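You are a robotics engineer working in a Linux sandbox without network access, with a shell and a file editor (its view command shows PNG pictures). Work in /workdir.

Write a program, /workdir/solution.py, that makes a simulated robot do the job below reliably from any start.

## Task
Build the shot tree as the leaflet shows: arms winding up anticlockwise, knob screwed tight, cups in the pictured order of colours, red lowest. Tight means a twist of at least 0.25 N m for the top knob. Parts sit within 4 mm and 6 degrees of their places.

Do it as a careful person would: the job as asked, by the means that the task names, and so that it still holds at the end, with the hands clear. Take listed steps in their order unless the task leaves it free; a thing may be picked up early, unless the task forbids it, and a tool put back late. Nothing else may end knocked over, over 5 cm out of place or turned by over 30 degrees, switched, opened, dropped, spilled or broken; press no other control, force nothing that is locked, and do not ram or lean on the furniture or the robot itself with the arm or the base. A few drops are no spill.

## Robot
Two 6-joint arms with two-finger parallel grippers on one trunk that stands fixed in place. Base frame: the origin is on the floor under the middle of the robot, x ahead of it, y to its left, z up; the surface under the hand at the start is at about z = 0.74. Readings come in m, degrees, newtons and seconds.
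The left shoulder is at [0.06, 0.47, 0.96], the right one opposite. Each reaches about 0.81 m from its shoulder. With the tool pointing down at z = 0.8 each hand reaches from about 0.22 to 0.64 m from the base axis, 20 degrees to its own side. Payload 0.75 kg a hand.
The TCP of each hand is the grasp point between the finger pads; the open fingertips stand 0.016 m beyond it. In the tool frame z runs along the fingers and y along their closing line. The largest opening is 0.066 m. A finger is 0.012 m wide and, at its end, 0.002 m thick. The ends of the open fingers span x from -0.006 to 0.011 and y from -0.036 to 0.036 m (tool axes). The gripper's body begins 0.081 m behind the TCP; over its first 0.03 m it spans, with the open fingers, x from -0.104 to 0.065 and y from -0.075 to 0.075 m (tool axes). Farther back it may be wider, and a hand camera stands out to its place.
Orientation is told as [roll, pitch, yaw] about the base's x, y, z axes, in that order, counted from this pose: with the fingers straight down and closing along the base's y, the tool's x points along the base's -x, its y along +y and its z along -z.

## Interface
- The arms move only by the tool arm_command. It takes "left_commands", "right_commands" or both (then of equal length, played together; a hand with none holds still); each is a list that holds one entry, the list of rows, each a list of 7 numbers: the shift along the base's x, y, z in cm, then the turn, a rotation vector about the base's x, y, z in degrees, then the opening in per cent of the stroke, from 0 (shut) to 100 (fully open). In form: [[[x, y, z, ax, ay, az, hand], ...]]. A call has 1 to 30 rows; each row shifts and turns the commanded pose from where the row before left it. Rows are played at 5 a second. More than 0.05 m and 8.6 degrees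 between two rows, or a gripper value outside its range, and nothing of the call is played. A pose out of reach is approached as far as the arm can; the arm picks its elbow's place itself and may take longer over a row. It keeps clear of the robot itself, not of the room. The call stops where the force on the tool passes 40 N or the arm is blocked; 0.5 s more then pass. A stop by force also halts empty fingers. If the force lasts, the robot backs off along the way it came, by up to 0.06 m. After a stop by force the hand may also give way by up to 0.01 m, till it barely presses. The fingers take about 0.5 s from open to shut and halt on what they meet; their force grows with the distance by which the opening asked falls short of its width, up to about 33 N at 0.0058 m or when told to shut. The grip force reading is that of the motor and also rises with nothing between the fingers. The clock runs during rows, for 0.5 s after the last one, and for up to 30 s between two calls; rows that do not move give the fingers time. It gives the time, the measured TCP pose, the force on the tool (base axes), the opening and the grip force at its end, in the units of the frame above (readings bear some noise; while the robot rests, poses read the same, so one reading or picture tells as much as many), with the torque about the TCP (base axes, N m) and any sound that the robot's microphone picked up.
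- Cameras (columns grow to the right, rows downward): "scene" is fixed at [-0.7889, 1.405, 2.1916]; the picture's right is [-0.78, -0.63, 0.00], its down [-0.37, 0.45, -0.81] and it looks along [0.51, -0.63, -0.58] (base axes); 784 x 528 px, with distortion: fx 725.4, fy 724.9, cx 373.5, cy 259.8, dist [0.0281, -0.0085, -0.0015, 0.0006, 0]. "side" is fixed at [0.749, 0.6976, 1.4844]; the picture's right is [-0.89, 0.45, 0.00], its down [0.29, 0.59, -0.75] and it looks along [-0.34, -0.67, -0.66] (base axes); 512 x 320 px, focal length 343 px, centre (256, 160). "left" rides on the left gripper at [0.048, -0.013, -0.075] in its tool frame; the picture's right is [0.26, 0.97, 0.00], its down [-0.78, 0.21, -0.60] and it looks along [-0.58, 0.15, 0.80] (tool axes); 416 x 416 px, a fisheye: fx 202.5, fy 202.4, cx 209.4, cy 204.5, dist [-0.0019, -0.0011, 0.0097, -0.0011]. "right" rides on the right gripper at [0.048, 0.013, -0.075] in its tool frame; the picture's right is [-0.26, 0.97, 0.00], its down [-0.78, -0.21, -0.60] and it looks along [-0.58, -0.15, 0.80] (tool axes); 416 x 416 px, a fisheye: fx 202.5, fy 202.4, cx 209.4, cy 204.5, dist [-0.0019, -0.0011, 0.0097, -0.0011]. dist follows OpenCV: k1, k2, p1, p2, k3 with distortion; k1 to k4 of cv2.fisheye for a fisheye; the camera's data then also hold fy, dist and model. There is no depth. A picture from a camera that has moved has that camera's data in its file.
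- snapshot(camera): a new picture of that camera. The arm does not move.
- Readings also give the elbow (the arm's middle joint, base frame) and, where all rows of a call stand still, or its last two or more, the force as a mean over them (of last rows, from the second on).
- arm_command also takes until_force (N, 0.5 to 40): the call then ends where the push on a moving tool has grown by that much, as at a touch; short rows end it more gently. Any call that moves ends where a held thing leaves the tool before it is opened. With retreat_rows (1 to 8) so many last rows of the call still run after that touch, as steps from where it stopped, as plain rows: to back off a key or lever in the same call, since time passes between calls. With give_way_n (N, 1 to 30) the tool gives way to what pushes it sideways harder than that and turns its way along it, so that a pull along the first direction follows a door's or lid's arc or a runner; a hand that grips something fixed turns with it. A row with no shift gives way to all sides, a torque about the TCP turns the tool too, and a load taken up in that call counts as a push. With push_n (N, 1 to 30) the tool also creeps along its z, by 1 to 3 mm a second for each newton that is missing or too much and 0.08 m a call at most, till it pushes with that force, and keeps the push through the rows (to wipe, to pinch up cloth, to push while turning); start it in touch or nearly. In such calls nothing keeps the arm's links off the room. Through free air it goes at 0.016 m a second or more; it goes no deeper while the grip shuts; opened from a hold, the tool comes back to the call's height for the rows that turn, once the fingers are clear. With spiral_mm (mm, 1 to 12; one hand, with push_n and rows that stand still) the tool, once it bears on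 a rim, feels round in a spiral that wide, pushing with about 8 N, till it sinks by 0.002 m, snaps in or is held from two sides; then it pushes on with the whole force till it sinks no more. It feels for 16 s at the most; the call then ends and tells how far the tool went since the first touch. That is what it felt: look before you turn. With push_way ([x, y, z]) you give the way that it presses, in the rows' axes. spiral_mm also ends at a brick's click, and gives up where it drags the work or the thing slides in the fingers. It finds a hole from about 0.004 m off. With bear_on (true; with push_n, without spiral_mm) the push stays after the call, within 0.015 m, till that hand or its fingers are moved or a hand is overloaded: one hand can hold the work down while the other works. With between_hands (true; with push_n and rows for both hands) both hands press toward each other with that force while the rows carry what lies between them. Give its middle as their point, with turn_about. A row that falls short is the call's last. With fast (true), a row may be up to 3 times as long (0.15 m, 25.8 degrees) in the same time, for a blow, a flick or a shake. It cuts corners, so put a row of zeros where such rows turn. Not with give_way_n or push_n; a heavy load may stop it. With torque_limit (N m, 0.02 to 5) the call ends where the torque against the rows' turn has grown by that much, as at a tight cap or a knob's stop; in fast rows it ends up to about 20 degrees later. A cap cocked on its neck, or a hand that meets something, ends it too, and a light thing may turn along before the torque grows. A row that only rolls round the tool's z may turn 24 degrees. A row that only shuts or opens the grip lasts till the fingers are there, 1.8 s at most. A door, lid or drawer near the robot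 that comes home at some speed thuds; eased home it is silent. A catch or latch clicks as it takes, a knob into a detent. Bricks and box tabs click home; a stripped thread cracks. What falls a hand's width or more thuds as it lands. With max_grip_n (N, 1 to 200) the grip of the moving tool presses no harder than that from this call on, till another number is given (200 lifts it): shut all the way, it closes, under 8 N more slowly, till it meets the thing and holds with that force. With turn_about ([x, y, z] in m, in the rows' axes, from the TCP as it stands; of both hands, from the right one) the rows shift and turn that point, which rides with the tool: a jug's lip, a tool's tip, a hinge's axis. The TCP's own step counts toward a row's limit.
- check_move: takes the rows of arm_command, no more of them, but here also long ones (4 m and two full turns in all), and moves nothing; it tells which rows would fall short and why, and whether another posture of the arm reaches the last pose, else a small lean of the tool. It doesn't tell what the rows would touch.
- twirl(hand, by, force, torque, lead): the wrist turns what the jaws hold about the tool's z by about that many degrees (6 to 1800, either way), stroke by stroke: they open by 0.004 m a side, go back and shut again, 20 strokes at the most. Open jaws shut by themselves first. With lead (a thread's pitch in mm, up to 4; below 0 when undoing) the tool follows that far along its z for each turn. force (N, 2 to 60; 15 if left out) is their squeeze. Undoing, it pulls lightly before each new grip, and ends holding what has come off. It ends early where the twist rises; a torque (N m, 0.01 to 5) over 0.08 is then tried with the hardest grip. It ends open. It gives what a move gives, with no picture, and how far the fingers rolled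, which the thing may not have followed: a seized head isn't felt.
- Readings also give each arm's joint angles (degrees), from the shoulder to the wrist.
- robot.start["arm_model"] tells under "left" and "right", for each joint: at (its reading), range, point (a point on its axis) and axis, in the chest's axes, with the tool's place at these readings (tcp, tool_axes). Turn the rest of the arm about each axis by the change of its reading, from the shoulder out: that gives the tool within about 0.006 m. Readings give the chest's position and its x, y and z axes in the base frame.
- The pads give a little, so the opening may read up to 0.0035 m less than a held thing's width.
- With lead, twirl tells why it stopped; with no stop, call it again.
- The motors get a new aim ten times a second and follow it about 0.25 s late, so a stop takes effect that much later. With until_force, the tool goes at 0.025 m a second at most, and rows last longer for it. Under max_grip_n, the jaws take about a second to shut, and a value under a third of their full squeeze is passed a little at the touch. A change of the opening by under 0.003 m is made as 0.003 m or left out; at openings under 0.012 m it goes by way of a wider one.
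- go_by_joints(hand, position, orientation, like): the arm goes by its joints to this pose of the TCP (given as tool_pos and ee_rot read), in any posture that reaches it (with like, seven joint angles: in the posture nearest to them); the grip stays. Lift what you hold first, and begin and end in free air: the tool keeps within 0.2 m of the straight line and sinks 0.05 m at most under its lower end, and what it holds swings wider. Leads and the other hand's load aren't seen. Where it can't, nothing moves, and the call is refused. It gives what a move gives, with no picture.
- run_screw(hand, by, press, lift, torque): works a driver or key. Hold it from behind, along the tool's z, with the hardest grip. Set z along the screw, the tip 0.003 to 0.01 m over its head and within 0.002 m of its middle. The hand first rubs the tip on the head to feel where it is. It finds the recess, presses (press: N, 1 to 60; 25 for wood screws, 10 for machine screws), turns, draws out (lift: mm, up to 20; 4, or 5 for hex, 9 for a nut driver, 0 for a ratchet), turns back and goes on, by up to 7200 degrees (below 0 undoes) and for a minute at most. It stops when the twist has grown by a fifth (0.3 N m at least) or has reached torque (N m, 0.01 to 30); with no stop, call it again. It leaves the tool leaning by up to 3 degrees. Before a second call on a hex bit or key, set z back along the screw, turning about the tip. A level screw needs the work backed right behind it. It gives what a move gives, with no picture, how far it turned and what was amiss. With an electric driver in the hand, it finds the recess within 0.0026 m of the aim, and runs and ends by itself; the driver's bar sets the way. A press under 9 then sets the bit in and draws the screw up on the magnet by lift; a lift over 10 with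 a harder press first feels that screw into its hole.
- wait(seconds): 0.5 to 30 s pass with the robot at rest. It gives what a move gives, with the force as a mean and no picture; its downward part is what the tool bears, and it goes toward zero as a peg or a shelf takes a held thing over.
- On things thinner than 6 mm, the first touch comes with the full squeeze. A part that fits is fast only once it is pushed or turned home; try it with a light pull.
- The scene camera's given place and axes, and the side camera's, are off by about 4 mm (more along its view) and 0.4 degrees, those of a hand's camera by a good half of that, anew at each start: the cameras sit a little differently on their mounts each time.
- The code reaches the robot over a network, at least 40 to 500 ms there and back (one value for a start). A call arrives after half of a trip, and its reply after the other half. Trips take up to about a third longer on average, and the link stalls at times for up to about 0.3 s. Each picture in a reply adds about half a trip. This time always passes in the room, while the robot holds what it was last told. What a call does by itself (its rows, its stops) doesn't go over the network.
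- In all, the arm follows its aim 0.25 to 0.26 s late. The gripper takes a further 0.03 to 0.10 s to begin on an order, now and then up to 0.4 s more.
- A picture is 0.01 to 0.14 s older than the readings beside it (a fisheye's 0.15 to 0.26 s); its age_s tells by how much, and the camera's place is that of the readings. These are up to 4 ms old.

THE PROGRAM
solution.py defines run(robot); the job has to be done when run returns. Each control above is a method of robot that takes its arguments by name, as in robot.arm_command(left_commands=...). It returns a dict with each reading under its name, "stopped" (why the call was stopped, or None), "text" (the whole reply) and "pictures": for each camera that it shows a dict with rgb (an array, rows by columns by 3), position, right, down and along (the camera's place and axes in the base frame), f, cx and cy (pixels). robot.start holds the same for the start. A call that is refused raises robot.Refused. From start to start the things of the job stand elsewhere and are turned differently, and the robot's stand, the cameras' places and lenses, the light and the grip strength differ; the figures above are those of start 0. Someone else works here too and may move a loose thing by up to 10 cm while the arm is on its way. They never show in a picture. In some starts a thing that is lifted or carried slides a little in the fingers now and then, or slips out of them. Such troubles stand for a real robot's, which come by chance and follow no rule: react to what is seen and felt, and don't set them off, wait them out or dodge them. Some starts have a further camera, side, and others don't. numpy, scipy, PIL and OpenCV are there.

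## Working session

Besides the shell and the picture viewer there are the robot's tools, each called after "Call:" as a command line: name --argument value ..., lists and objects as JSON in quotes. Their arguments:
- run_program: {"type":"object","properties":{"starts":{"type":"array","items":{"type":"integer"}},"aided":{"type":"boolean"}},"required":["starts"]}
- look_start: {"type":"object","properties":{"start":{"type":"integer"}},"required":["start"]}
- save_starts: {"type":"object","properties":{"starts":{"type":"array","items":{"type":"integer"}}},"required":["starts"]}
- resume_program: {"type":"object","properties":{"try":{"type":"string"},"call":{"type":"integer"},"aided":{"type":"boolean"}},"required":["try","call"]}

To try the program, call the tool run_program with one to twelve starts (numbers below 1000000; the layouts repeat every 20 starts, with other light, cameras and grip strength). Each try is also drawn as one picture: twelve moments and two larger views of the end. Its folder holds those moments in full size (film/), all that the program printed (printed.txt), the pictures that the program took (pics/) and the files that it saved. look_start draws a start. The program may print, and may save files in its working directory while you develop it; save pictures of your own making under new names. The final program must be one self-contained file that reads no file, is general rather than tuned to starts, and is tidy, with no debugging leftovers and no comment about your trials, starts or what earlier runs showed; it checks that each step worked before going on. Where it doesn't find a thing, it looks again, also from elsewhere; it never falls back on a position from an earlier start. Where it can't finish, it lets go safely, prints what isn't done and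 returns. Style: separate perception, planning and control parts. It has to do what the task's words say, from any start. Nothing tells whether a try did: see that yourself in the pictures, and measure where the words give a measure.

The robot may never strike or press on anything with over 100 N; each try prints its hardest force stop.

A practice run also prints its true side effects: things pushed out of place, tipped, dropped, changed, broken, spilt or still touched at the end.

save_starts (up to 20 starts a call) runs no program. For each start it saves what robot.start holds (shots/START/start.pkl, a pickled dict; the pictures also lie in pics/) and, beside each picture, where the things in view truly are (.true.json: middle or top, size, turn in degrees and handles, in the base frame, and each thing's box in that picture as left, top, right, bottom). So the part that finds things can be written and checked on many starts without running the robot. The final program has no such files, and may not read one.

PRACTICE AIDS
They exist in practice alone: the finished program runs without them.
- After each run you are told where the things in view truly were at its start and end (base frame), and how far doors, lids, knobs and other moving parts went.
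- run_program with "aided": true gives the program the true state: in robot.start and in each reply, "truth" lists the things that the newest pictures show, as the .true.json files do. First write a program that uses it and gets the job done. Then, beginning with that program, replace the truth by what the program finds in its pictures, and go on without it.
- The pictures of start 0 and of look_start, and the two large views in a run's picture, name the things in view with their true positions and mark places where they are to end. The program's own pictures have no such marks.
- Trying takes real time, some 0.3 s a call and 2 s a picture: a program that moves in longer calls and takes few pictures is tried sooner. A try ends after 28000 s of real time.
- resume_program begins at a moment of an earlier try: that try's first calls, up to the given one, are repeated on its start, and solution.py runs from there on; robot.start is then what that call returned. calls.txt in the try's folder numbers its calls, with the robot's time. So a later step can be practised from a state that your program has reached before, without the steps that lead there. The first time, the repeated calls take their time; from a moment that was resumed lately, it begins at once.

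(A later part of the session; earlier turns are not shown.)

```bash
cd /workdir; cat src/d_control.py src/e_handling.py; cat fake.py
```

```text
# ======================================================================================================
# Control
# ======================================================================================================

JOINT_SAG = np.array([0, 2.3, 1.3, 7, 7, 0]) * DEG  # per metre of gravity lever
JOINT_FRICTION = np.array([0.16, 0.5, 0.4, 0.16, 0.27, 0.25]) * DEG
LOADED_FRICTION = np.array([0, 1.15, 0, 0, 0, 0]) * DEG  # per metre of gravity lever
ROW_SHIFT, ROW_TURN, ROWS_PER_CALL = 0.049, 8.5 * DEG, 30


def tool_reading(side, reply):
    R = Rotation.from_euler("xyz", reply[side + "_ee_rot"], degrees=True).as_matrix() @ FINGERS_DOWN
    return pose(R, np.array(reply[side + "_tool_pos"]) - TABLE_HEIGHT * UP)


class Limb:
    """One robot arm. It follows paths of joint readings and makes up for the joints' sag and friction."""

    def __init__(self, robot, side):
        self.robot, self.side = robot, side
        self.take(robot.start)
        self.command = self.q - self.sag(self.q)
        self.opening = STROKE

    def take(self, reply):
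        self.q = inverse(self.side, tool_reading(self.side, reply))
        self.width = reply[self.side + "_grip_width"]
        self.force = np.array(reply[self.side + "_ft_force"])
        self.torque = np.array(reply[self.side + "_ft_torque"])
        self.stopped = reply.get("stopped")

    def sag(self, q):
        return JOINT_SAG * gravity_levers(self.side, q)

    def play(self, commands, openings=None, **options):
        """Sends one row for each joint command, or several where the step is too long for one."""
        openings = np.broadcast_to(self.opening if openings is None else openings, len(commands))
        poses = forward(self.side, np.vstack([self.command, commands]))[2]
        rows = []
        for before, after, opening in zip(poses, poses[1:], openings):
            shift = after[:3, 3] - before[:3, 3]
            turn = Rotation.from_matrix(after[:3, :3] @ before[:3, :3].T).as_rotvec()
            n = int(max(np.linalg.norm(shift) / ROW_SHIFT, np.linalg.norm(turn) / ROW_TURN)) + 1
            rows += [np.r_[shift * 100 / n, turn / DEG / n, 100 * min(opening / STROKE, 1)].tolist()] * n
        self.command, self.opening = commands[-1], float(openings[-1])
        for first in range(0, len(rows), ROWS_PER_CALL):
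            call = {self.side + "_commands": [rows[first:first + ROWS_PER_CALL]]}
            self.take(self.robot.arm_command(**call, **options))
            if self.stopped:
                self.command = self.q
                break

    def follow(self, path, openings=None, touching=False, **options):
        """Goes through joint readings, one a row, and comes to rest at the last."""
        levers = gravity_levers(self.side, path)
        friction = JOINT_FRICTION + LOADED_FRICTION * np.abs(levers)
        plain = path - JOINT_SAG * levers
        commands, last, way = [], self.q, np.zeros(6)
        for q, command, lag in zip(path, plain, friction):
            moving = np.abs(q - last) > 0.04 * DEG
            way, last = np.where(moving, np.sign(q - last), way), np.where(moving, q, last)
            commands.append(command + way * lag)
        if openings is not None:
            openings = np.pad(np.broadcast_to(openings, len(path)), (0, 2), mode="edge")
        self.play(np.array(commands + [commands[-1], plain[-1]]), openings, **options)
        if not touching and not self.stopped:
            self.command = self.command + 0.5 * (self.q - path[-1])

    def travel(self, waypoints, opening=None):
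        """Goes straight in joint space from one waypoint to the next, easing in and out of each."""
        path, start = [], self.q
        for end in waypoints:
            tools = forward(self.side, np.linspace(start, end, 9))[2]
            length = np.linalg.norm(np.diff(tools[:, :3, 3], axis=0), axis=1).sum()
            rows = int(max(length / 0.03, np.abs(end - start).max() / (6 * DEG))) + 2
            path.append(start + np.outer(eased(rows), end - start))
            start = end
        self.follow(np.vstack(path), opening)

    def grip(self, opening, squeeze=None):
        options = {} if squeeze is None else {"max_grip_n": squeeze}
        self.play(np.array([self.command] * 2), opening, **options)


# ======================================================================================================
# Handling: looking, picking and placing, each checked by sight
# ======================================================================================================

SQUEEZE = {"arm": 200, "cup": 9, "knob": 200}  # N; 200 is the hardest grip
JUST_GRASPED = spread((1.2, 0.8, 1.2), (1.5, 2.5, 2))  # in the tool's frame


class Hands:
    """Both robot arms with their cameras, working on the map."""

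    def __init__(self, robot):
        self.robot = robot
        self.limbs = {side: Limb(robot, side) for side in SIDES}
        self.world = Map({side: invert(tool_reading(side, robot.start)) @ camera_reading(robot.start["pictures"][side])
                          for side in SIDES})
        self.planner = Planner(self.world)
        self.active = "right"  # the other arm is parked

    def held(self, side):
        return next((body for body in self.world.bodies if body.holder == side), None)

    def picture(self, side):
        limb, picture = self.limbs[side], self.robot.snapshot(camera=side)["pictures"][side]
        return View(side, picture, self.world.mounts[side], limb.q, limb.width)

    def look(self, side):
        """Corrects the map by a new picture; parts that are gone from their places count as lost."""
        view = self.picture(side)
        for body in self.world.observe(view):
            if body.holder not in SIDES and not (body.holder and body.shape is ARM) and body.shape is not TREE:
                body.lost = True
        trace("look", view)
        return view

    def arrived(self, side):
        """Notes the end of a move, and makes sure that it was not stopped and that the hand has not lost its part."""
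        limb, body = self.limbs[side], self.held(side)
        self.world.move(side, limb.q)
        if body:
            self.world.loosen(body, spread(0.15, 0.25))
            if limb.width < 0.02:
                body.holder, body.local, body.lost = None, flat_pose(*self.world.pose(body)[:2, 3]), True
                raise Trouble(f"the {body.name} slipped out of the {side} hand")
        if limb.stopped:
            raise Trouble(f"the {side} arm was stopped: {limb.stopped}")

    def travel(self, side, q, opening=None):
        """Goes to a posture by a free way, once the other arm is parked."""
        if side != self.active:
            self.travel(self.active, mirrored(self.active, PARK))
            self.active = side
        limb, body, load = self.limbs[side], self.held(side), None
        if body:
            load = balls_of(body.shape)
            load[:, :3] = moved(body.local, load[:, :3])
        limb.travel(self.planner.room(side, [body]).route(limb.q, q, max(limb.width, opening or 0), load), opening)
        self.arrived(side)
        trace("travel", side, limb.q - q)

    def trace_path(self, side, tools, **options):
        """Follows tool poses, one a row."""
        limb = self.limbs[side]
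        path = self.world.readings(side, tools)
        if np.abs(np.diff(np.vstack([limb.q, path]), axis=0)).max() > 40 * DEG:
            raise Trouble(f"the {side} wrist cannot follow")
        limb.follow(path, **options)
        self.arrived(side)
        trace("path", side, tools[-1])

    def glide(self, side, T, pace=0.012, turn_pace=4 * DEG, **options):
        """Takes the tool straight to a pose."""
        start = self.world.tool(side)
        distance, angle = apart(start, T)
        self.trace_path(side, between(start, T, eased(int(max(distance / pace, angle / turn_pace)) + 1)), **options)

    def tool_for(self, body, T):
        return T @ invert(body.local)

    def align(self, side, aim, tolerance, tries=4):
        """Looks and corrects until the tool is at aim(). tolerance: level distance, height and angle."""
        for left in range(tries, -1, -1):
            self.look(side)
            now, wanted = self.world.tool(side), aim()
            off = moved(now, PINCH[None])[0] - moved(wanted, PINCH[None])[0]
            error = np.array([np.hypot(*off[:2]), abs(off[2]), apart(now, wanted)[1]])
            trace("align", error)
            if (error < tolerance).all() or not left:
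                return (error / tolerance).max()
            self.glide(side, wanted)

    def rise(self, side, height=LIFT):
        self.glide(side, raised(self.world.tool(side), height))

    def reach(self, body, side, grasp, lift=LIFT, place=None):
        """Brings the open fingers round a part, or round the pose place() that the part is near to."""
        world = self.world
        trace("step", "reach", body.name, side, grasp)

        def aim():
            return (place() if place else world.pose(body)) @ grasp["tool"]

        planned = aim()
        self.travel(side, world.readings(side, raised(planned, lift)), opening_for(grasp["width"]))
        self.look(side)
        body.lost |= body.holder is None and not body.seen
        shift = apart(planned, aim())[0]
        if body.lost or shift > 0.015:
            raise Trouble(f"the {body.name} is not where it was")
        if shift > 0.003 and np.isinf(self.planner.room(side, [body]).rate(aim()[None], self.limbs[side].width, lift)[0]):
            raise Trouble(f"no room to take the {body.name}")
        self.glide(side, aim())
        if self.align(side, aim, (0.0015, 0.002, 3 * DEG), 3) > 2.5 or body.lost:
            raise Trouble(f"cannot get the fingers round the {body.name}")

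    def pick(self, body, side, grasp):
        world, limb = self.world, self.limbs[side]
        self.reach(body, side, grasp)
        limb.grip(0, SQUEEZE[body.shape.name])
        trace("grip", limb.width, grasp["width"])
        if abs(limb.width + 0.001 - grasp["width"]) > 0.005:
            world.loosen(body, world.shove(body))
            raise Trouble(f"missed the {body.name}")
        local = invert(world.tool(side)) @ world.pose(body)
        local[1, 3] -= moved(local @ grasp["tool"], PINCH[None])[0, 1]
        to_part = adjoint(invert(pose(p=-PINCH) @ local))
        world.put(body, local, to_part @ JUST_GRASPED @ to_part.T, side)
        self.rise(side)

    def carry(self, body, side, T):
        """Takes a held part to a pose in free air, and sees how it lies in the hand before and after."""
        self.look(side)
        q = self.world.readings(side, self.tool_for(body, T))
        if not ((q > JOINT_MIN - 3 * DEG) & (q < JOINT_MAX + 3 * DEG)).all():
            raise Trouble(f"the {body.name} has slid too far in the fingers")
        self.travel(side, q)
        self.look(side)
        if not body.seen:
            raise Trouble(f"cannot make out the {body.name} in the hand")

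    def let_go(self, body, side, local, doubt, holder=None):
        limb = self.limbs[side]
        limb.grip(opening_for(limb.width))
        self.world.move(side, limb.q)
        self.world.put(body, local, doubt, holder)

    def put_down(self, body, side, T):
        """Sets a held part on the table."""
        trace("step", "put down", body.name, side, T[:3, 3])
        self.carry(body, side, raised(T, LIFT))
        self.glide(side, self.tool_for(body, raised(T, 0.004)))
        self.look(side)
        self.glide(side, self.tool_for(body, raised(T, -0.001)), pace=0.003, touching=True)
        at = self.world.pose(body)
        if tilt_of(T) < 0.1:
            self.let_go(body, side, flat_pose(*at[:2, 3], yaw_of(at)), ON_TABLE)
        else:
            self.let_go(body, side, at, spread(4, 6))
        self.rise(side)
        self.look(side)
        body.lost |= not body.seen

    def shift(self, body, leg):
        self.pick(body, leg.side, leg.grasp)
        self.put_down(body, leg.side, leg.pose)
        self.find_lost()

    def bring(self, body, grasps, goal):
        """Gets a part into a hand that can take it to a goal, by way of the table if need be. Gives that move."""
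        for stops in range(3):
            move = self.planner.direct(body, grasps, goal)
            if move.cost > 3.5 + 3 * stops:
                leg = self.planner.relay(body, grasps, goal)
                trace("step", "relay", move.cost, leg.cost)
                if leg.cost + 2 < move.cost:
                    self.shift(body, leg)
                    continue
            if move.side:
                self.pick(body, move.side, move.grasp)
                return move
            break
        raise Trouble(f"no way to take the {body.name} to its place")

    def view_from_above(self, point, distance, steepness, count):
        """Yields views of a point from different directions, with the arm at work if it can."""
        taken = []
        for side in sorted(SIDES, key=lambda s: s != self.active):
            for q, azimuth in zip(*self.planner.viewpoints(side, point, distance, steepness)):
                if len(taken) < count and all(abs(wrap(azimuth - other)) > 50 * DEG for other in taken):
                    taken.append(azimuth)
                    self.travel(side, q, STROKE)
                    yield self.look(side)

    def look_around(self, point):
        """Yields views, first of the table near a point and then of all of it."""
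        yield from self.view_from_above(point, 0.3, 65 * DEG, 3)
        for side in sorted(SIDES, key=lambda s: s != self.active):
            for q in SURVEY:
                self.travel(side, mirrored(side, q), STROKE)
                yield self.look(side)

    def find_lost(self):
        """Searches until no part counts as lost."""
        for body in self.world.bodies:
            if body.lost:
                trace("step", "search", body.name)
                views = []
                for view in self.look_around(self.world.pose(body)[:3, 3]):
                    views.append(view)
                    if len(views) > 1 and find_again(self.world, views[-3:], body):
                        self.planner.extent.include(body)
                        break
                else:
                    raise Trouble(f"cannot find the {body.name}")

    def free_hands(self):
        """After trouble: puts down what a hand still holds and lifts the hand clear."""
        side = self.active
        limb, body = self.limbs[side], self.held(side)
        if body is None and limb.opening == 0:
            limb.grip(opening_for(max(limb.width, 0.035)))
        self.world.move(side, limb.q)
        if self.planner.room(side).clearance(limb.q[None], limb.width)[0] < 0.015:
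            self.rise(side, 0.04)
        if body:
            self.look(side)
            T = self.planner.way_down(body, side, np.array((invert(body.local), limb.width, 0), Grasp))
            if T is None:
                raise Trouble(f"nowhere to put the {body.name} down")
            self.put_down(body, side, T)
"kinematic stand-in: the map is the truth; tests flow and planning"
import os; os.environ['OMP_NUM_THREADS']=os.environ['OPENBLAS_NUM_THREADS']='1'
import harness,sys,json,time,pickle,numpy as np,devlog,traceback
from scipy.spatial.transform import Rotation as Rot
P=harness.load(); D=P.DEG
def layout(s):
    T={}
    for c in ['scene','side','left','right']:
        try: th=json.load(open(f'shots/{s}/pics/000_{c}.true.json'))['things']
        except FileNotFoundError: continue
        for t in th: T[tuple(t['centre'])]=t
    return [(t['name'],P.flat_pose(*t['centre'][:2],t['yaw']*D)@P.flat_pose(-0.0515*('arm' in t['name']),0)) for t in T.values()]
class Fake:
    def __init__(s):
        s.start=pickle.load(open('shots/0/start.pkl','rb')); s.r=dict(s.start); s.log=[0]; s.width=0.036; s.strokes=0; s.rows=0
        s.C={}
        for h in P.SIDES: q=P.inverse(h,P.tool_reading(h,s.r)); s.C[h]=P.forward(h,q-P.JOINT_SAG*P.gravity_levers(h,q))[2]
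    def arm_command(s,**k):
        h='left' if 'left_commands' in k else 'right'; rows=k[h+'_commands'][0]; C=C0=s.C[h]; s.log.append(0); s.rows+=len(rows)+3
        for row in rows:
            assert np.linalg.norm(row[:3])<=5 and np.linalg.norm(row[3:6])<=8.6 and 0<=row[6]<=100
            C=P.pose(Rot.from_rotvec(np.array(row[3:6])*D).as_matrix()@C[:3,:3],C[:3,3]+np.array(row[:3])/100)
        s.C[h]=C; q=c=P.inverse(h,C)
        for _ in range(3): q=c+P.JOINT_SAG*P.gravity_levers(h,q)
        T=P.forward(h,q)[2]; r=s.r=dict(s.r,stopped=None); j=s.job
        if j.knob.holder==h and 0.002<C[2,3]-C0[2,3]<0.005 and j.in_tree(j.knob)[2,3]>0.2 and j.in_tree(j.knob)[2,3]<0.212: return r
        r[h+'_tool_pos']=T[:3,3]+[0,0,0.74]; r[h+'_ee_rot']=Rot.from_matrix(T[:3,:3]@P.FINGERS_DOWN.T).as_euler('xyz',degrees=True)
        r[h+'_grip_width']=rows[-1][6]/100*0.066 or s.width-0.001
        r[h+'_ft_torque']=[0,0,0.5*(j.knob.holder is j.tree and j.knob.local[2,3]<0.2025)]
        return r
def make(s,post=None,seed=0):
    R=Fake(); j=P.Job(R); R.job=j; W=j.world; H=j.hands; rng=np.random.default_rng(s+100*seed); lay=layout(s)
    j.tree=W.add(P.TREE,'dark')
    for n,T in lay:
        b=W.add(P.ARM,'gold') if 'arm' in n else W.add(P.CUP,n.split()[0]); b.local=T
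    j.knob=W.add(P.KNOB,'dark'); dr=W.drums([j.tree,j.knob])
    if post is None:
        c=np.c_[rng.uniform(0.38,0.54,2000),rng.uniform(-0.13,0.1,2000),np.full(2000,0.005)]; post=c[dr.distance(c,0.2).argmax()][:2]
    j.tree.local=P.flat_pose(*post); dr=W.drums([j.knob])
    while 1:
        c=np.array([rng.uniform(0.28,0.66),rng.uniform(-0.45,0.45),0.005])
        if dr.distance(c[None])[0]>0.045 and np.linalg.norm(c[:2]-post)>0.15: j.knob.local=P.flat_pose(*c[:2]); break
    j.arms=[b for b in W.bodies if b.shape is P.ARM]; j.cups=sorted((b for b in W.bodies if b.shape is P.CUP),key=lambda b:P.COLOUR_ORDER.index(b.colour))
    def survey():
        for h,L in H.limbs.items(): L.travel([P.mirrored(h,P.PARK)]); W.move(h,L.q)
        for b in W.bodies: j.planner.extent.include(b)
        j.tree.local=j.tree.local@P.flat_pose(0,0,j.planner.tree_turn(j.tree,j.cups))
    def look(side):
        for b in W.bodies: b.seen=True
    reach=H.reach
    def myreach(body,side,grasp,*a): R.width=float(grasp['width']); return reach(body,side,grasp,*a)
    j.survey=survey; H.look=look; H.reach=myreach
    return R,j
if __name__=='__main__':
  for s in eval(sys.argv[1]):
    R,j=make(s); t=time.process_time(); out=[]
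    if len(j.world.bodies)<18: print(s,'incomplete'); continue
    def trace(kind,*a):
        if kind=='step':
            if a[0]=='reach': out.append('%s%s%.1f'%(a[1].split()[0][:3],a[2][0].upper(),a[3]['cost']))
            elif a[0]=='put down': out.append('>')
            elif a[0]=='arc': out.append('arc%d'%a[1])
            elif a[0]=='TROUBLE': out.append('\n  !!%s!!'%a[1])
    P.trace=trace
    if len(sys.argv)>2: devlog.attach(P,j,R,False)
    try: j.build()
    except P.Trouble as e: out.append('FAILED')
    print(s,j.tree.local[:2,3],round(P.yaw_of(j.tree.local)/D),'calls',len(R.log),'cpu %d'%(time.process_time()-t),' '.join(out),flush=True)
```

```bash
cd /workdir; sed -n 1,330p src/b_perception.py
```

```text
# ======================================================================================================
# Perception: pictures
# ======================================================================================================

# Middle and half width of each colour's hues, in degrees.
HUES = {"red": (359, 10), "orange": (19, 10), "gold": (44, 17), "yellow": (53, 10), "green": (118, 25),
        "teal": (178, 18), "blue": (226, 16), "purple": (268, 18), "pink": (332, 14)}
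WORK_AREA = np.array([(0.2, -0.62), (0.86, 0.62)])


def camera_reading(picture):
    u, _, v = np.linalg.svd(np.array([picture["right"], picture["down"], picture["along"]], float).T)
    return pose(u @ v, np.array(picture["position"]) - TABLE_HEIGHT * UP)


def ramp(value, start, end):
    return np.clip((value - start) / (end - start), 0, 1)


def sample(image, pixels):
    """Values of an image at pixels[..., 2]; zero outside it."""
    flat = np.asarray(pixels, np.float32).reshape(len(pixels), -1, 2)
    values = cv2.remap(image, flat, None, cv2.INTER_LINEAR, borderValue=0)
    return values.reshape(pixels.shape[:-1] + image.shape[2:])


def on_level(origin, directions, height):
    """Where rays meet a level plane; rays that miss it end far away."""
    return origin + directions * ((height - origin[2]) / np.minimum(directions[..., 2:], -0.01))


def in_work_area(points, margin=0.0):
    return ((points[..., :2] > WORK_AREA[0] - margin) & (points[..., :2] < WORK_AREA[1] + margin)).all(-1)


class View:
    """A picture of a hand's fisheye camera, with the joint readings and the opening that go with it."""

    def __init__(self, side, picture, mount, q, opening):
        self.side, self.q = side, q
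        self.focal = np.array([picture["f"], picture["fy"]])
        self.middle = np.array([picture["cx"], picture["cy"]])
        self.bend = np.r_[picture["dist"][::-1], 1]
        self.read = self.camera = forward(side, q)[2] @ mount  # the map corrects the camera's pose
        self.size = picture["rgb"].shape[:2]
        self.clear = self.unhidden(invert(mount), opening)
        light = (picture["rgb"] / np.float32(255)) ** 2.2
        self.light = light / self.table_colour(light)
        self.tone = self.light ** (1 / 2.2)
        self.hsv = cv2.cvtColor(cv2.GaussianBlur(self.tone, (0, 0), 0.6), cv2.COLOR_RGB2HSV)
        dx, dy = (cv2.Sobel(self.tone, cv2.CV_32F, *order, scale=1 / 8) for order in ((1, 0), (0, 1)))
        self.slopes = np.dstack([(dx * dx).mean(2), 2 * (dx * dy).mean(2), (dy * dy).mean(2)])
        self.likenesses = {}

    def distorted(self, angle):
        return angle * np.polyval(self.bend, angle ** 2)

    def project(self, points):
        """Pixels of points given in the camera's frame."""
        off_axis = np.hypot(points[..., 0], points[..., 1]) + 1e-12
        scale = self.distorted(np.arctan2(off_axis, points[..., 2])) / off_axis
        return self.middle + self.focal * points[..., :2] * scale[..., None]

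    def rays(self, pixels):
        flat = (pixels - self.middle) / self.focal
        off_axis = np.linalg.norm(flat, axis=-1, keepdims=True) + 1e-12
        angles = np.linspace(0, 1.55, 200)
        angle = np.interp(off_axis, self.distorted(angles), angles)
        return np.concatenate([flat * np.sin(angle) / off_axis, np.cos(angle)], -1)

    def unhidden(self, from_tool, opening):
        """Mask of the pixels inside the lens's circle that the hand itself does not cover."""
        mask = np.zeros(self.size, np.uint8)
        cv2.circle(mask, tuple(int(c) for c in self.middle), int(1.13 * self.focal[0]), 1, -1)
        mask[int(self.middle[1] + 0.88 * self.focal[1]):] = 0
        for piece, sign in itertools.product(FINGER_OUTLINE, (1, -1)):
            piece = (piece + (0, opening / 2, 0)) * (1, sign, 1)
            self.paint(mask, moved(from_tool, np.linspace(piece[:, None], piece[None], 7).reshape(-1, 3)), 0)
        return cv2.erode(mask, np.ones((7, 7), np.uint8), borderValue=0).astype(np.float32)

    def paint(self, mask, points, value):
        cv2.fillConvexPoly(mask, cv2.convexHull(self.project(points).round().astype(np.int32)), value)

    def table_colour(self, light):
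        rows, columns = np.nonzero(self.clear[::4, ::4])
        spots = on_level(self.read[:3, 3], self.rays(4.0 * np.c_[columns, rows]) @ self.read[:3, :3].T, 0)
        colours = light[::4, ::4][rows, columns]
        on_table = in_work_area(spots, -0.08)
        colours = colours[on_table] if on_table.sum() > 200 else colours
        low, high = np.percentile(colours.min(1), (50, 90))
        return np.median(colours[(colours.min(1) >= low) & (colours.min(1) <= high)], 0) + np.float32(1e-3)

    def likeness(self, colour):
        """For each pixel, from 0 to 1, how much it looks like a part of that colour."""
        if colour not in self.likenesses:
            hue, saturation, value = np.moveaxis(self.hsv, 2, 0)
            if colour == "dark":
                like = ramp(value, 0.62, 0.42) * ramp(saturation * value, 0.2, 0.12)
            else:
                middle, width = HUES[colour]
                like = ramp(np.abs(wrap(hue - middle, 360)), width + 3, width - 3)
                like = like * ramp(saturation, 0.15, 0.35) * ramp(value, 0.08, 0.16)
                if colour == "gold":
                    like = np.maximum(like, ramp(value, 1.15, 1.25))
            self.likenesses[colour] = like.astype(np.float32)
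        return self.likenesses[colour]


# ======================================================================================================
# Perception: fitting a part's edges to a picture
# ======================================================================================================

# points and normals in the part's frame; outer tells the outline from creases.
Edges = namedtuple("Edges", "points normals outer")
# information and evidence: normal equations of the twist; quality: share of the outline that was found.
Fit = namedtuple("Fit", "twist information evidence quality surprise")


def along_edges(starts, ends, eye, step):
    """Points a given angle apart on a chain of straight edges, with normals square to the line of sight."""
    lengths = np.linalg.norm(unit(starts - eye) - unit(ends - eye), axis=1) + 1e-9
    reached = np.r_[0, np.cumsum(lengths)]
    places = np.arange(step / 2, reached[-1], step)
    k = np.searchsorted(reached, places) - 1
    near, far = np.linalg.norm(starts[k] - eye, axis=1), np.linalg.norm(ends[k] - eye, axis=1)
    share = (places - reached[k]) / lengths[k]
    points = starts[k] + (ends - starts)[k] * (share * near / (share * near + (1 - share) * far))[:, None]
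    return points, unit(np.cross((ends - starts)[k], points - eye))


def edges_of(shape, eye, step):
    """The edges of a part that show from an eye in its frame."""
    def rim(piece):
        rays = unit(piece - eye)
        axis = unit(rays.mean(0))
        right = unit(np.cross(axis, (0.3, 0.5, 0.8)))
        flat = rays @ np.c_[right, np.cross(axis, right)] / np.maximum(rays @ axis, 1e-3)[:, None]
        corners = piece[cv2.convexHull((1000 * flat).astype(np.float32), returnPoints=False)[:, 0]]
        return corners, np.roll(corners, -1, 0)

    def depth(points, loop):
        return -(unit(points - eye) @ unit(np.cross(loop[1] - loop[0], loop[0] - eye)).T).max(1)

    found = []
    loops = [(layer, rim(piece)) for layer, pieces in enumerate(shape.layers) for piece in pieces]
    for layer, loop in loops:
        points, normals = along_edges(*loop, eye, step)
        keep = np.ones(len(points), bool)
        for other_layer, other in loops:
            if other is not loop and other_layer >= layer:
                keep &= depth(points, other) < -step / 2
        found.append((points[keep], normals[keep], np.ones(keep.sum(), bool)))
    mouths = [rim(mouth) for mouth in shape.hole]
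    for loop, other in zip(mouths, mouths[::-1]):
        points, normals = along_edges(*loop, eye, step)
        keep = depth(points, other) > step / 2
        found.append((points[keep], -normals[keep], np.ones(keep.sum(), bool)))
    facing = (unit(eye - shape.creases[:, :1]) * shape.creases[:, 2:]).sum(2).min(1) > 0.09
    if facing.any() and np.linalg.norm(shape.creases[:, 0] - eye, axis=1).min() < 0.2:
        points, normals = along_edges(shape.creases[facing, 0], shape.creases[facing, 1], eye, step)
        found.append((points, normals, np.zeros(len(points), bool)))
    return Edges(*map(np.concatenate, zip(*found)))


def project_edges(view, T, edges):
    """Pixels and normals of edges for a pose T in the camera's frame, and the pixels' change with its twist."""
    points = moved(T, edges.points)
    pixels = view.project(points)
    by_shift = np.stack([view.project(points + 1e-5 * axis) - pixels for axis in T[:3, :3].T], 2) / 1e-5
    normals = unit((by_shift @ edges.normals[:, :, None])[..., 0])
    return pixels, normals, np.concatenate([by_shift, np.cross(edges.points[:, None], by_shift)], 2)


def search_pose(view, T, edges, likeness, doubt):
    """The twist, within a covariance, that lays the edges best on the picture, by ever closer sampling."""
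    some = slice(None, None, len(edges.points) // 120 + 1)
    edges = Edges(*(field[some] for field in edges))
    pixels, normals, change = project_edges(view, T, edges)
    across = (normals[:, :, None] * change).sum(1)
    products = np.c_[normals[:, 0] ** 2, normals.prod(1), normals[:, 1] ** 2]
    random = np.random.default_rng(0)
    stiffness = np.linalg.inv(doubt)
    middle, scatter = np.zeros(6), doubt
    for _ in range(6):
        blur = np.sqrt(((across @ scatter) * across).sum(1).mean())
        if blur < 0.7:
            break
        twists = middle + random.standard_normal((300, 6)) @ np.linalg.cholesky(scatter).T
        twists[0] = middle
        tried = pixels + np.moveaxis(change @ twists.T, 2, 0)
        reach = np.clip(0.6 * blur, 1.5, 5) * normals
        step = sample(likeness, tried - reach) - sample(likeness, tried + reach)
        slope = np.sqrt(np.maximum((sample(view.slopes, tried) * products).sum(2), 0))
        score = (step * edges.outer + np.minimum(slope / 0.07, 1)).mean(1)
        score -= 0.008 * ((twists @ stiffness) * twists).sum(1)
        best = twists[np.argsort(-score)[:20]]
        middle, scatter = best[:10].mean(0), np.cov(best.T) + 0.03 * scatter
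    return middle


def find_edges(view, pixels, normals, outer, likeness, reach):
    """Offsets along the normals to the likeliest edge in the picture, and how plain each one is (0 to 1)."""
    offsets = np.arange(-reach - 1.5, reach + 1.6, 0.5)
    lines = pixels[:, None] + normals[:, None] * offsets[:, None]
    aside = 0.8 * (normals[:, ::-1] * (1, -1))[:, None]
    light = (sample(view.light, lines + aside) + sample(view.light, lines - aside)) / 2
    slope = np.linalg.norm(light[:, 1:-3] + light[:, :-4] - light[:, 3:-1] - light[:, 4:], axis=2)
    before, peak, after = slope[:, :-2], slope[:, 1:-1], slope[:, 2:]
    tone, like = light ** (1 / 2.2), sample(likeness, lines)
    plain = ramp(np.linalg.norm(tone[:, :-6] - tone[:, 6:], axis=2), 0.04, 0.25) * (peak >= before) * (peak > after)
    expected = 1 + 0.6 * outer[:, None] * (like[:, :-6] - like[:, 6:])
    k = np.argmax(plain * expected * np.exp(-0.5 * (offsets[3:-3] / reach) ** 2), 1)
    before, peak, after, plain = (a[np.arange(len(k)), k] for a in (before, peak, after, plain))
    return offsets[3:-3][k] + 0.25 * (before - after) / np.minimum(before - 2 * peak + after, -1e-6), plain


def fit_pose(view, T, edges, likeness, doubt):
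    """Fits the twist of a part whose pose T in the camera's frame is known up to a covariance."""
    twist = np.r_[search_pose(view, T, edges, likeness, doubt), 0]  # the last entry widens the outline
    stiffness = np.diag(np.r_[np.zeros(6), 1 / 0.3 ** 2])
    stiffness[:6, :6] = np.linalg.inv(doubt)
    for reach in (3.0, 2.0, 1.5):
        pixels, normals, change = project_edges(view, T @ from_twist(twist[:6]), edges)
        offsets, plain = find_edges(view, pixels, normals, edges.outer, likeness, reach)
        A = np.c_[(normals[:, :, None] * change).sum(1), edges.outer]
        target = offsets + A[:, :6] @ twist[:6]
        for _ in range(4):
            miss = target - A @ twist
            weighted = A.T * plain / (1 + (3 * miss / reach) ** 2) ** 2 / 0.45 ** 2
            twist = np.linalg.solve(weighted @ A + stiffness, weighted @ target)
    H, b = weighted @ A, weighted @ target
    widening = H[:6, 6] / (H[6, 6] + stiffness[6, 6])
    quality = np.mean(((np.abs(miss) < 1) & (plain > 0.3))[edges.outer])
    return Fit(twist[:6], H[:6, :6] - np.outer(widening, H[6, :6]), b[:6] - widening * b[6], quality,
               twist @ stiffness @ twist)


# ======================================================================================================
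# Perception: the map
# ======================================================================================================

# What sets a robot arm's true pose apart from its readings: joint offsets, joint flex per lever, the twist of
# its stand, a slack that changes with the posture and the twist of its camera.
OFFSETS, FLEX, STAND, SLACK, MOUNT = range(5)
CALIBRATION_DOUBT = [np.eye(6) * (3 * DEG) ** 2, np.diag((np.array([0.01, 2, 2, 7, 7, 0.01]) * DEG) ** 2),
                     spread(6, 0.1), spread(1.0, 0.25), spread(2.5, 0.25)]
MOST_BODIES = 18


class Body:
    """A part on the map. Its pose is kept in the frame of its holder: None, a side's hand or the tree."""

    def __init__(self, shape, colour, number):
        self.shape, self.colour = shape, colour
        self.slot = slice(60 + 6 * number, 66 + 6 * number)
        self.name = f"{colour} {shape.name}" if shape is CUP else shape.name
        self.holder, self.local = None, np.eye(4)
        self.lost = self.seen = self.sliding = False


class Drums:
    """The cylinders that fill some parts, for tests of what they hide and of what touches them."""

    def __init__(self, placed):
        rows = [np.r_[moved(T, np.array([[x, 0, (bottom + top) / 2]]))[0], T[:3, 2], (top - bottom) / 2, radius, bore]
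                for shape, T in placed for x, bottom, top, radius, bore in shape.drums]
        rows = np.reshape(rows, (-1, 9))
        self.middle, self.axis = rows[:, :3], rows[:, 3:6]
        self.half, self.radius, self.bore = rows[:, 6:].T

    def split(self, points):
        offset = points[..., None, :] - self.middle
        along = (offset * self.axis).sum(-1)
        return along, offset - along[..., None] * self.axis

    def hide(self, points, eye, margin):
        (start, off_start), (end, off_end) = self.split(points), self.split(eye)
        rise, run = end - start + 1e-9, off_end - off_start
        first, last = np.sort(np.clip([(-self.half - start) / rise, (self.half - start) / rise], 0, 1), 0)
        nearest = np.clip(-(off_start * run).sum(-1) / ((run * run).sum(-1) + 1e-12), first, last)
        entering, passing, leaving = (np.linalg.norm(off_start + t[..., None] * run, axis=-1)
                                      for t in (first, nearest, last))
        through_bore = np.maximum(entering, leaving) < self.bore - margin
        return ((last > first) & (passing < self.radius + margin) & ~through_bore).any(1)

    def distance(self, points, limit=0.08):
        """From each point to the nearest drum, up to a limit; below zero inside one."""
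        flat = points.reshape(-1, 3)
        result = np.full(len(flat), limit)
        bounds = np.hypot(self.half, self.radius) + limit
        squared = (flat ** 2).sum(1)[:, None] + (self.middle ** 2).sum(1) - flat @ (2 * self.middle.T)
        point, drum = np.nonzero(squared < bounds ** 2)
        along = ((flat[point] - self.middle[drum]) * self.axis[drum]).sum(1)
        out = np.sqrt(np.maximum(squared[point, drum] - along ** 2, 0)) - self.radius[drum]
        above = np.abs(along) - self.half[drum]
        gap = np.hypot(np.maximum(out, 0), np.maximum(above, 0)) + np.minimum(np.maximum(out, above), 0)
        np.minimum.at(result, point, gap)
        return result.reshape(points.shape[:-1])


class Map:
    """A Kalman filter over the calibration of both robot arms and the poses of all parts."""

    def __init__(self, mounts):
        self.mounts = mounts
        self.calibration = {side: np.zeros((5, 6)) for side in SIDES}
        self.posture = {side: np.zeros(6) for side in SIDES}
        self.bodies = []
        self.doubt = np.zeros((60 + 6 * MOST_BODIES,) * 2)
        for side, (term, doubt) in itertools.product(SIDES, enumerate(CALIBRATION_DOUBT)):
            self.doubt[self.slot(side, term), self.slot(side, term)] = doubt

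    @staticmethod
    def slot(side, term):
        first = 15 * (SIDES[side] + 1) + 6 * term
        return slice(first, first + 6)

    def true_joints(self, side, q):
        terms = self.calibration[side]
        return q + terms[OFFSETS] + terms[FLEX] * gravity_levers(side, q)

    def tool(self, side, q=None):
        """True pose of the tool at joint readings q, by default at the present ones."""
        terms = self.calibration[side]
        nominal = forward(side, self.true_joints(side, self.posture[side] if q is None else q))[2]
        return from_twist(terms[STAND]) @ nominal @ from_twist(terms[SLACK])

    def camera(self, side, q=None):
```

```bash
cd /workdir; sed -n 331,660p src/b_perception.py
```

```text
        return self.tool(side, q) @ self.mounts[side] @ from_twist(self.calibration[side][MOUNT])

    def readings(self, side, T):
        """Joint readings at which the tool truly has the poses T."""
        terms = self.calibration[side]
        q = inverse(side, invert(from_twist(terms[STAND])) @ T @ invert(from_twist(terms[SLACK]))) - terms[OFFSETS]
        return q - terms[FLEX] * gravity_levers(side, q)

    def pose(self, body):
        if body.holder is None:
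            return body.local
        return (self.tool(body.holder) if body.holder in SIDES else self.pose(body.holder)) @ body.local

    def drums(self, without=()):
        return Drums((b.shape, self.pose(b)) for b in self.bodies if b not in without)

    def add(self, shape, colour):
        self.bodies.append(Body(shape, colour, len(self.bodies)))
        return self.bodies[-1]

    def put(self, body, local, doubt, holder=None):
        """Starts a part's estimate afresh."""
        body.holder, body.local, body.lost = holder, local, False
        self.doubt[body.slot] = self.doubt[:, body.slot] = 0
        self.loosen(body, doubt)

    def loosen(self, body, doubt):
        self.doubt[body.slot, body.slot] += doubt

    def move(self, side, q):
        """The arm has come to new joint readings: what is known of its slack fades with the way gone."""
        way = np.abs(q - self.posture[side]).max()
        kept, slot = np.exp(-way / (70 * DEG)) * (0.98 if way > 0.05 * DEG else 1), self.slot(side, SLACK)
        self.posture[side] = q
        self.calibration[side][SLACK] *= kept
        self.doubt[slot] *= kept
        self.doubt[:, slot] *= kept
        self.doubt[slot, slot] += (1 - kept ** 2) * CALIBRATION_DOUBT[SLACK]

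    def tool_change(self, side):
        """How the tool's pose, as a twist in the base frame, depends on the filter's state."""
        J, q = np.zeros((6, len(self.doubt))), self.posture[side]
        tools = forward(side, self.true_joints(side, q) + 1e-6 * np.eye(7, 6))[2]
        D = tools[:6] @ invert(tools[6])
        by_joint = np.c_[D[:, :3, 3], D[:, 2, 1], D[:, 0, 2], D[:, 1, 0]].T / 1e-6
        J[:, self.slot(side, OFFSETS)], J[:, self.slot(side, FLEX)] = by_joint, by_joint * gravity_levers(side, q)
        J[:, self.slot(side, STAND)], J[:, self.slot(side, SLACK)] = np.eye(6), adjoint(tools[6])
        return J

    def body_change(self, body):
        if body.holder is None:
            J = np.zeros((6, len(self.doubt)))
        else:
            J = self.tool_change(body.holder) if body.holder in SIDES else self.body_change(body.holder)
        J[:, body.slot] += adjoint(self.pose(body))
        return J

    def correct(self, J, fit, noise):
        """Takes in a fit of the twist J @ state, which is itself off by a covariance noise."""
        spill = self.doubt @ J.T
        gain = spill @ np.linalg.inv(np.eye(6) + fit.information @ (J @ spill + noise))
        step = gain @ fit.evidence
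        self.doubt -= gain @ fit.information @ spill.T
        self.doubt = (self.doubt + self.doubt.T) / 2
        for side in SIDES:
            self.calibration[side] += step[self.slot(side, 0).start:][:30].reshape(5, 6)
        for body in self.bodies:
            body.local = body.local @ from_twist(step[body.slot])

    def visible_edges(self, view, body):
        """The edges of a part that a view should show, and their share of its outline."""
        camera, T = view.camera, self.pose(body)
        eye = (invert(T) @ camera)[:3, 3]
        distance = np.linalg.norm(eye - body.shape.centre)
        edges = edges_of(body.shape, eye, 3 / view.focal[0])
        points = moved(T, edges.points)
        shown = sample(view.clear, view.project(moved(invert(camera), points))) > 0.99
        shown[shown] = ~self.drums([body]).hide(points[shown], camera[:3, 3], 0.005 * distance)
        return Edges(*(field[shown] for field in edges)), shown[edges.outer].mean()

    def measure(self, view, body, edges, extra=0.0):
        """Fits a part whose pose is in doubt by an extra covariance; gives the arguments for correct."""
        camera, T = view.camera, self.pose(body)
        J = self.body_change(body) - self.tool_change(view.side)
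        J[:, self.slot(view.side, MOUNT)] -= adjoint(camera)
        J = adjoint(invert(T)) @ J
        noise = spread(0.1 + 0.7 * np.linalg.norm(T[:3, 3] - camera[:3, 3]), 0.05 if body.shape is TREE else 0.2)
        doubt = J @ self.doubt @ J.T + noise + extra
        if body.shape is not ARM and edges.outer.all():
            noise[5, 5] = 1.0  # a round outline tells nothing of the turn
        return J, fit_pose(view, invert(camera) @ T, edges, view.likeness(body.colour), doubt), noise

    def observe(self, view):
        """Corrects the map by a view. Gives the parts that are plainly not where the map has them."""
        self.move(view.side, view.q)
        view.camera = self.camera(view.side)
        eye = view.camera[:3, 3]
        missing = []
        for body in sorted(self.bodies, key=lambda b: self.observing_order(b, eye)):
            body.seen = False
            if body.lost or body.sliding or np.linalg.norm(self.pose(body)[:3, 3] - eye) > 0.65:
                continue
            edges, share = self.visible_edges(view, body)
            if edges.outer.sum() < 12 or share < 0.15:
                continue
            J, fit, noise = self.measure(view, body, edges)
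            if (fit.quality < 0.6 or fit.surprise > 30) and share > 0.4:
                extra = self.shove(body)
                retry = self.measure(view, body, edges, extra)[1]
                if retry.quality > 0.6 and (retry.quality > fit.quality + 0.15 or fit.surprise > 30):
                    self.loosen(body, extra)
                    fit = retry
            trace("fit", view, body, edges, share, fit)
            if fit.quality > 0.45 and fit.surprise < 40:
                self.correct(J, fit, noise)
                body.seen, view.camera = True, self.camera(view.side)
            elif share > 0.5 and self.filled(view, body) < 0.5:
                missing.append(body)
        return missing

    def observing_order(self, body, eye):
        """Parts whose places are sure come first, as they pin down the camera for the others."""
        unsure = np.sqrt(np.trace(self.doubt[body.slot, body.slot][:3, :3]))
        return 50 * unsure + abs(np.linalg.norm(self.pose(body)[:3, 3] - eye) - 0.25)

    def shove(self, body):
        """Covariance of how a part may have been pushed or may have slid unnoticed."""
        if body.holder in SIDES:
            return spread(4, 6)
        if body.holder is not None:
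            return spread(0, (0, 0, 3)) if body.shape is ARM else spread(2, (3, 3, 0))
        return spread((6, 6, 0.1), (0.1, 0.1, 5)) if tilt_of(body.local) < 0.1 else spread(5, 5)

    def filled(self, view, body):
        """How far the picture has a part's colour where the map has the part."""
        camera, points = view.camera, moved(self.pose(body), balls_of(body.shape)[:, :3])
        pixels = view.project(moved(invert(camera), points))
        shown = (sample(view.clear, pixels) > 0.99) & ~self.drums([body]).hide(points, camera[:3, 3], 0.002)
        return sample(view.likeness(body.colour), pixels)[shown].mean() if shown.any() else 1.0


# ======================================================================================================
# Perception: finding the parts
# ======================================================================================================

GRID_STEP = 0.003
GRID = np.stack(np.meshgrid(*(np.arange(*span, GRID_STEP) for span in WORK_AREA.T), indexing="ij"), 2)
PLAIN_COLOURS = ["red", "green", "teal", "blue", "purple", "pink"]
ON_TABLE = spread((4, 4, 0.1), (0.1, 0.1, 4))


def cup_blob(view, colour):
    """Pixel and rough place of the patch that looks most like the cup of that colour, or None."""
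    _, labels, stats, middles = cv2.connectedComponentsWithStats((view.likeness(colour) > 0.5).astype(np.uint8))
    eye = view.read[:3, 3]
    places = on_level(eye, view.rays(middles) @ view.read[:3, :3].T, CUP.centre[2])
    areas = stats[:, 4] * (np.linalg.norm(places - eye, axis=1) / view.focal[0]) ** 2
    shown = np.bincount(labels.ravel(), view.clear.ravel()) / stats[:, 4]
    good = (areas > 0.001) & (areas < 0.006) & (shown > 0.9) & in_work_area(places, 0.08)
    good &= stats[:, 4] > 0.5 * stats[:, 2] * stats[:, 3]
    k = np.argmax(good * stats[:, 4])
    return (middles[k], places[k]) if good.any() else None


def calibrate_roughly(world, views):
    """Finds the joint offsets that make all views agree on where the plainly coloured cups stand."""
    blobs = [(n, c, *blob) for n, view in enumerate(views) for c, colour in enumerate(PLAIN_COLOURS)
             if (blob := cup_blob(view, colour))]
    guess = np.array([np.median([place[:2] for _, k, _, place in blobs if k == c] or [(0.5, 0)], 0)
                      for c in range(len(PLAIN_COLOURS))])

    def misses(x, tolerance):
        for side, offsets in zip(SIDES, x[:12].reshape(2, 6)):
            world.calibration[side][OFFSETS] = 3 * DEG * offsets
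        to_camera = [invert(world.camera(view.side, view.q)) for view in views]
        cups = np.c_[guess + 0.1 * x[12:].reshape(-1, 2), np.full(len(guess), CUP.centre[2])]
        off = np.array([views[n].project(moved(to_camera[n], cups[[c]]))[0] - pixel for n, c, pixel, _ in blobs])
        return np.r_[x, (off / 3 / np.sqrt(1 + (off ** 2).sum(1, keepdims=True) / tolerance ** 2)).ravel()]

    if len(blobs) < 12:
        raise Trouble("too few cups in sight")
    x = np.zeros(12 + guess.size)
    for tolerance in (60, 20, 8):
        result = least_squares(misses, x, args=(tolerance,), xtol=1e-3, ftol=1e-3)
        x = result.x
    trace("rough", len(blobs), np.percentile(np.abs(3 * misses(x, 1000)[len(x):]), (50, 90, 100)))
    misses(x, 8)
    for view in views:
        view.camera = world.camera(view.side, view.q)
    slots = np.r_[tuple(world.slot(side, OFFSETS) for side in SIDES)]
    world.doubt[np.ix_(slots, slots)] = 2 * (3 * DEG) ** 2 * np.linalg.inv(result.jac.T @ result.jac)[:12, :12]


def overhead(world, views, colour, height):
    """A map of how much a level shows a colour in the views, leaving out what known parts cover."""
    points = np.dstack([GRID, np.full(GRID.shape[:2], height)])
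    total, weight = np.zeros((2,) + GRID.shape[:2], np.float32)
    for view in views:
        camera = view.camera
        free = view.clear.copy()
        for body in world.bodies:
            if not body.lost:
                for piece in itertools.chain(*body.shape.layers):
                    view.paint(free, moved(invert(camera) @ world.pose(body), piece), 0)
        pixels = view.project(moved(invert(camera), points))
        steep = ramp(unit(camera[:3, 3] - points)[..., 2], 0.3, 0.8)
        seen = steep * sample(cv2.erode(free, np.ones((3, 3), np.uint8)), pixels)
        total += seen * sample(view.likeness(colour), pixels)
        weight += seen
    return total / (weight + 0.03 * len(views))


def stencil(shape, T):
    """A filter that answers to the part's outline from above in a pose T."""
    half = int((np.abs(moved(T, np.vstack(shape.layers[0]))[:, :2]).max() + 0.016) / GRID_STEP)
    inside = np.zeros((2 * half + 1,) * 2, np.uint8)
    for piece, value in [(piece, 1) for piece in shape.layers[0]] + [(mouth, 0) for mouth in shape.hole]:
        cells = 16 * (moved(T, piece)[:, 1::-1] / GRID_STEP + half)
        cv2.fillConvexPoly(inside, cv2.convexHull(cells.astype(np.int32)), value, shift=4)
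    gap = cv2.distanceTransform(1 - inside, cv2.DIST_L2, 3)
    around = (gap > 1.5) & (gap < 5)
    return (inside / inside.sum() - around / around.sum()).astype(np.float32)


def likely_poses(world, views, body, rest, count=1, near=None):
    """The best few (score, pose) for a part that lies on the table as it does in the pose rest."""
    shape = body.shape
    centre = moved(rest, shape.centre[None])[0]
    evidence = overhead(world, views, body.colour, centre[2])
    is_round = shape is not ARM and abs(rest[2, 2]) > 0.99
    turned = [flat_pose(0, 0, yaw) @ flat_pose(*-centre[:2]) @ rest for yaw in np.arange(1 if is_round else 60) * 6 * DEG]
    scores = np.array([cv2.filter2D(evidence, -1, stencil(shape, T), borderType=cv2.BORDER_REPLICATE) for T in turned])
    best, which = scores.max(0), scores.argmax(0)
    if near is not None:
        best -= 0.3 * ramp(np.linalg.norm(GRID - near[:2], axis=2), 0.12, 0.4)
    found = []
    for _ in range(count):
        cell = np.unravel_index(best.argmax(), best.shape)
        found.append((best[cell], flat_pose(*GRID[cell]) @ turned[which[cell]]))
        best[np.linalg.norm(GRID - GRID[cell], axis=2) < 0.045] = -1
    return found


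def post_yaw(world, views, tree):
    """The turn of the tree, up to a facet, at which the post's creases lie on the sharpest edges."""
    yaws = np.arange(-22.5, 22.5, 1.0) * DEG
    scores = np.zeros(len(yaws))
    for view in views:
        for k, yaw in enumerate(yaws):
            T = invert(view.camera) @ flat_pose(*tree.local[:2, 3], yaw)
            edges = edges_of(TREE, invert(T)[:3, 3], 1 / view.focal[0])
            if not edges.outer.all():
                pixels, normals, _ = project_edges(view, T, edges)
                products = np.c_[normals[:, 0] ** 2, normals.prod(1), normals[:, 1] ** 2]
                slope = np.sqrt(np.maximum((sample(view.slopes, pixels) * products).sum(1), 0))
                weight = sample(view.clear, pixels) * (edges.points[:, 2] > 0.14)
                scores[k] += (weight * np.minimum(slope, 0.05)).sum() / (weight.sum() + 100)
    trace("yaw", scores)
    return yaws[scores.argmax()]


def find_parts(world, views):
    """Puts the tree, the cups, the arms and the knob on the map; those it does not find count as lost."""
    for shape, colour, count in ([(TREE, "dark", 1)] + [(CUP, colour, 1) for colour in PLAIN_COLOURS]
                                 + [(ARM, "gold", 8), (CUP, "orange", 1), (CUP, "yellow", 1), (KNOB, "dark", 1)]):
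        bodies = [world.add(shape, colour) for _ in range(count)]
        for body in bodies:
            body.lost = True
        for body, (score, T) in zip(bodies, likely_poses(world, views, bodies[0], np.eye(4), count)):
            trace("found", body.name, score, T)
            if score > 0.25:
                world.put(body, T, ON_TABLE)


def resting_poses(shape):
    """The ways in which a part can lie on the table, upright first."""
    turns = {"arm": [rot(1, 184 * DEG), rot(0, 90 * DEG) @ rot(2, 3 * DEG), rot(0, -90 * DEG) @ rot(2, -3 * DEG)],
             "cup": [rot(1, 84.4 * DEG), rot(1, np.pi)], "knob": [rot(1, 110 * DEG)], "tree": []}
    corners = np.vstack(shape.layers[0])
    return [pose(R, -(corners @ R[2]).min() * UP) for R in [np.eye(3)] + turns[shape.name]]


def refit(world, views, body, T, doubt, holder=None):
    """Tries a pose for a part on some views. Gives the mean quality of the fits and the fitted pose."""
    qualities, body.holder, body.local = [], holder, T
    for view in views:
        edges, share = world.visible_edges(view, body)
        if share > 0.25 and edges.outer.sum() >= 12:
            fit = fit_pose(view, invert(view.camera) @ world.pose(body), edges, view.likeness(body.colour), doubt)
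            qualities.append(fit.quality * (fit.surprise < 40))
            body.local = body.local @ from_twist(fit.twist)
            doubt = np.linalg.inv(np.linalg.inv(doubt) + fit.information) + spread(1, 1)
    return np.mean(qualities or 0), body.local


def find_again(world, views, body):
    """Looks for a lost part in some views, in any way that it can lie. Tells whether it is found."""
    holder, local, last, tries = body.holder, body.local, world.pose(body), []
    quality, T = refit(world, views, body, local, world.shove(body) + spread(1, 1), holder)
    if quality > 0.75:
        world.put(body, T, world.shove(body) + spread(0.3, 0.3), holder)
        return True
    for k, rest in enumerate(resting_poses(body.shape)):
        for score, T in likely_poses(world, views, body, rest, 2, last[:3, 3]):
            if score > 0.2:
                level = adjoint(pose(T[:3, :3].T))
                doubt = level @ spread((7, 7, 1), (1.5, 1.5, 9)) @ level.T
                quality, T = refit(world, views, body, T, doubt)
                tries.append((quality + 0.3 * score + 0.1 * (k == 0), quality, k, T))
    _, quality, k, T = max(tries, key=lambda t: t[0], default=(0, 0, 0, None))
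    trace("again", body.name, [(t[:3], t[3][:3, 3]) for t in tries])
    if quality < 0.65:
        body.holder, body.local = holder, local
        return False
    if k == 0 and T[2, 3] < 0.003 and tilt_of(T) < 3 * DEG:
        world.put(body, flat_pose(*T[:2, 3], yaw_of(T)), ON_TABLE)
    else:
        world.put(body, T, spread(3, 4))
    return True
```

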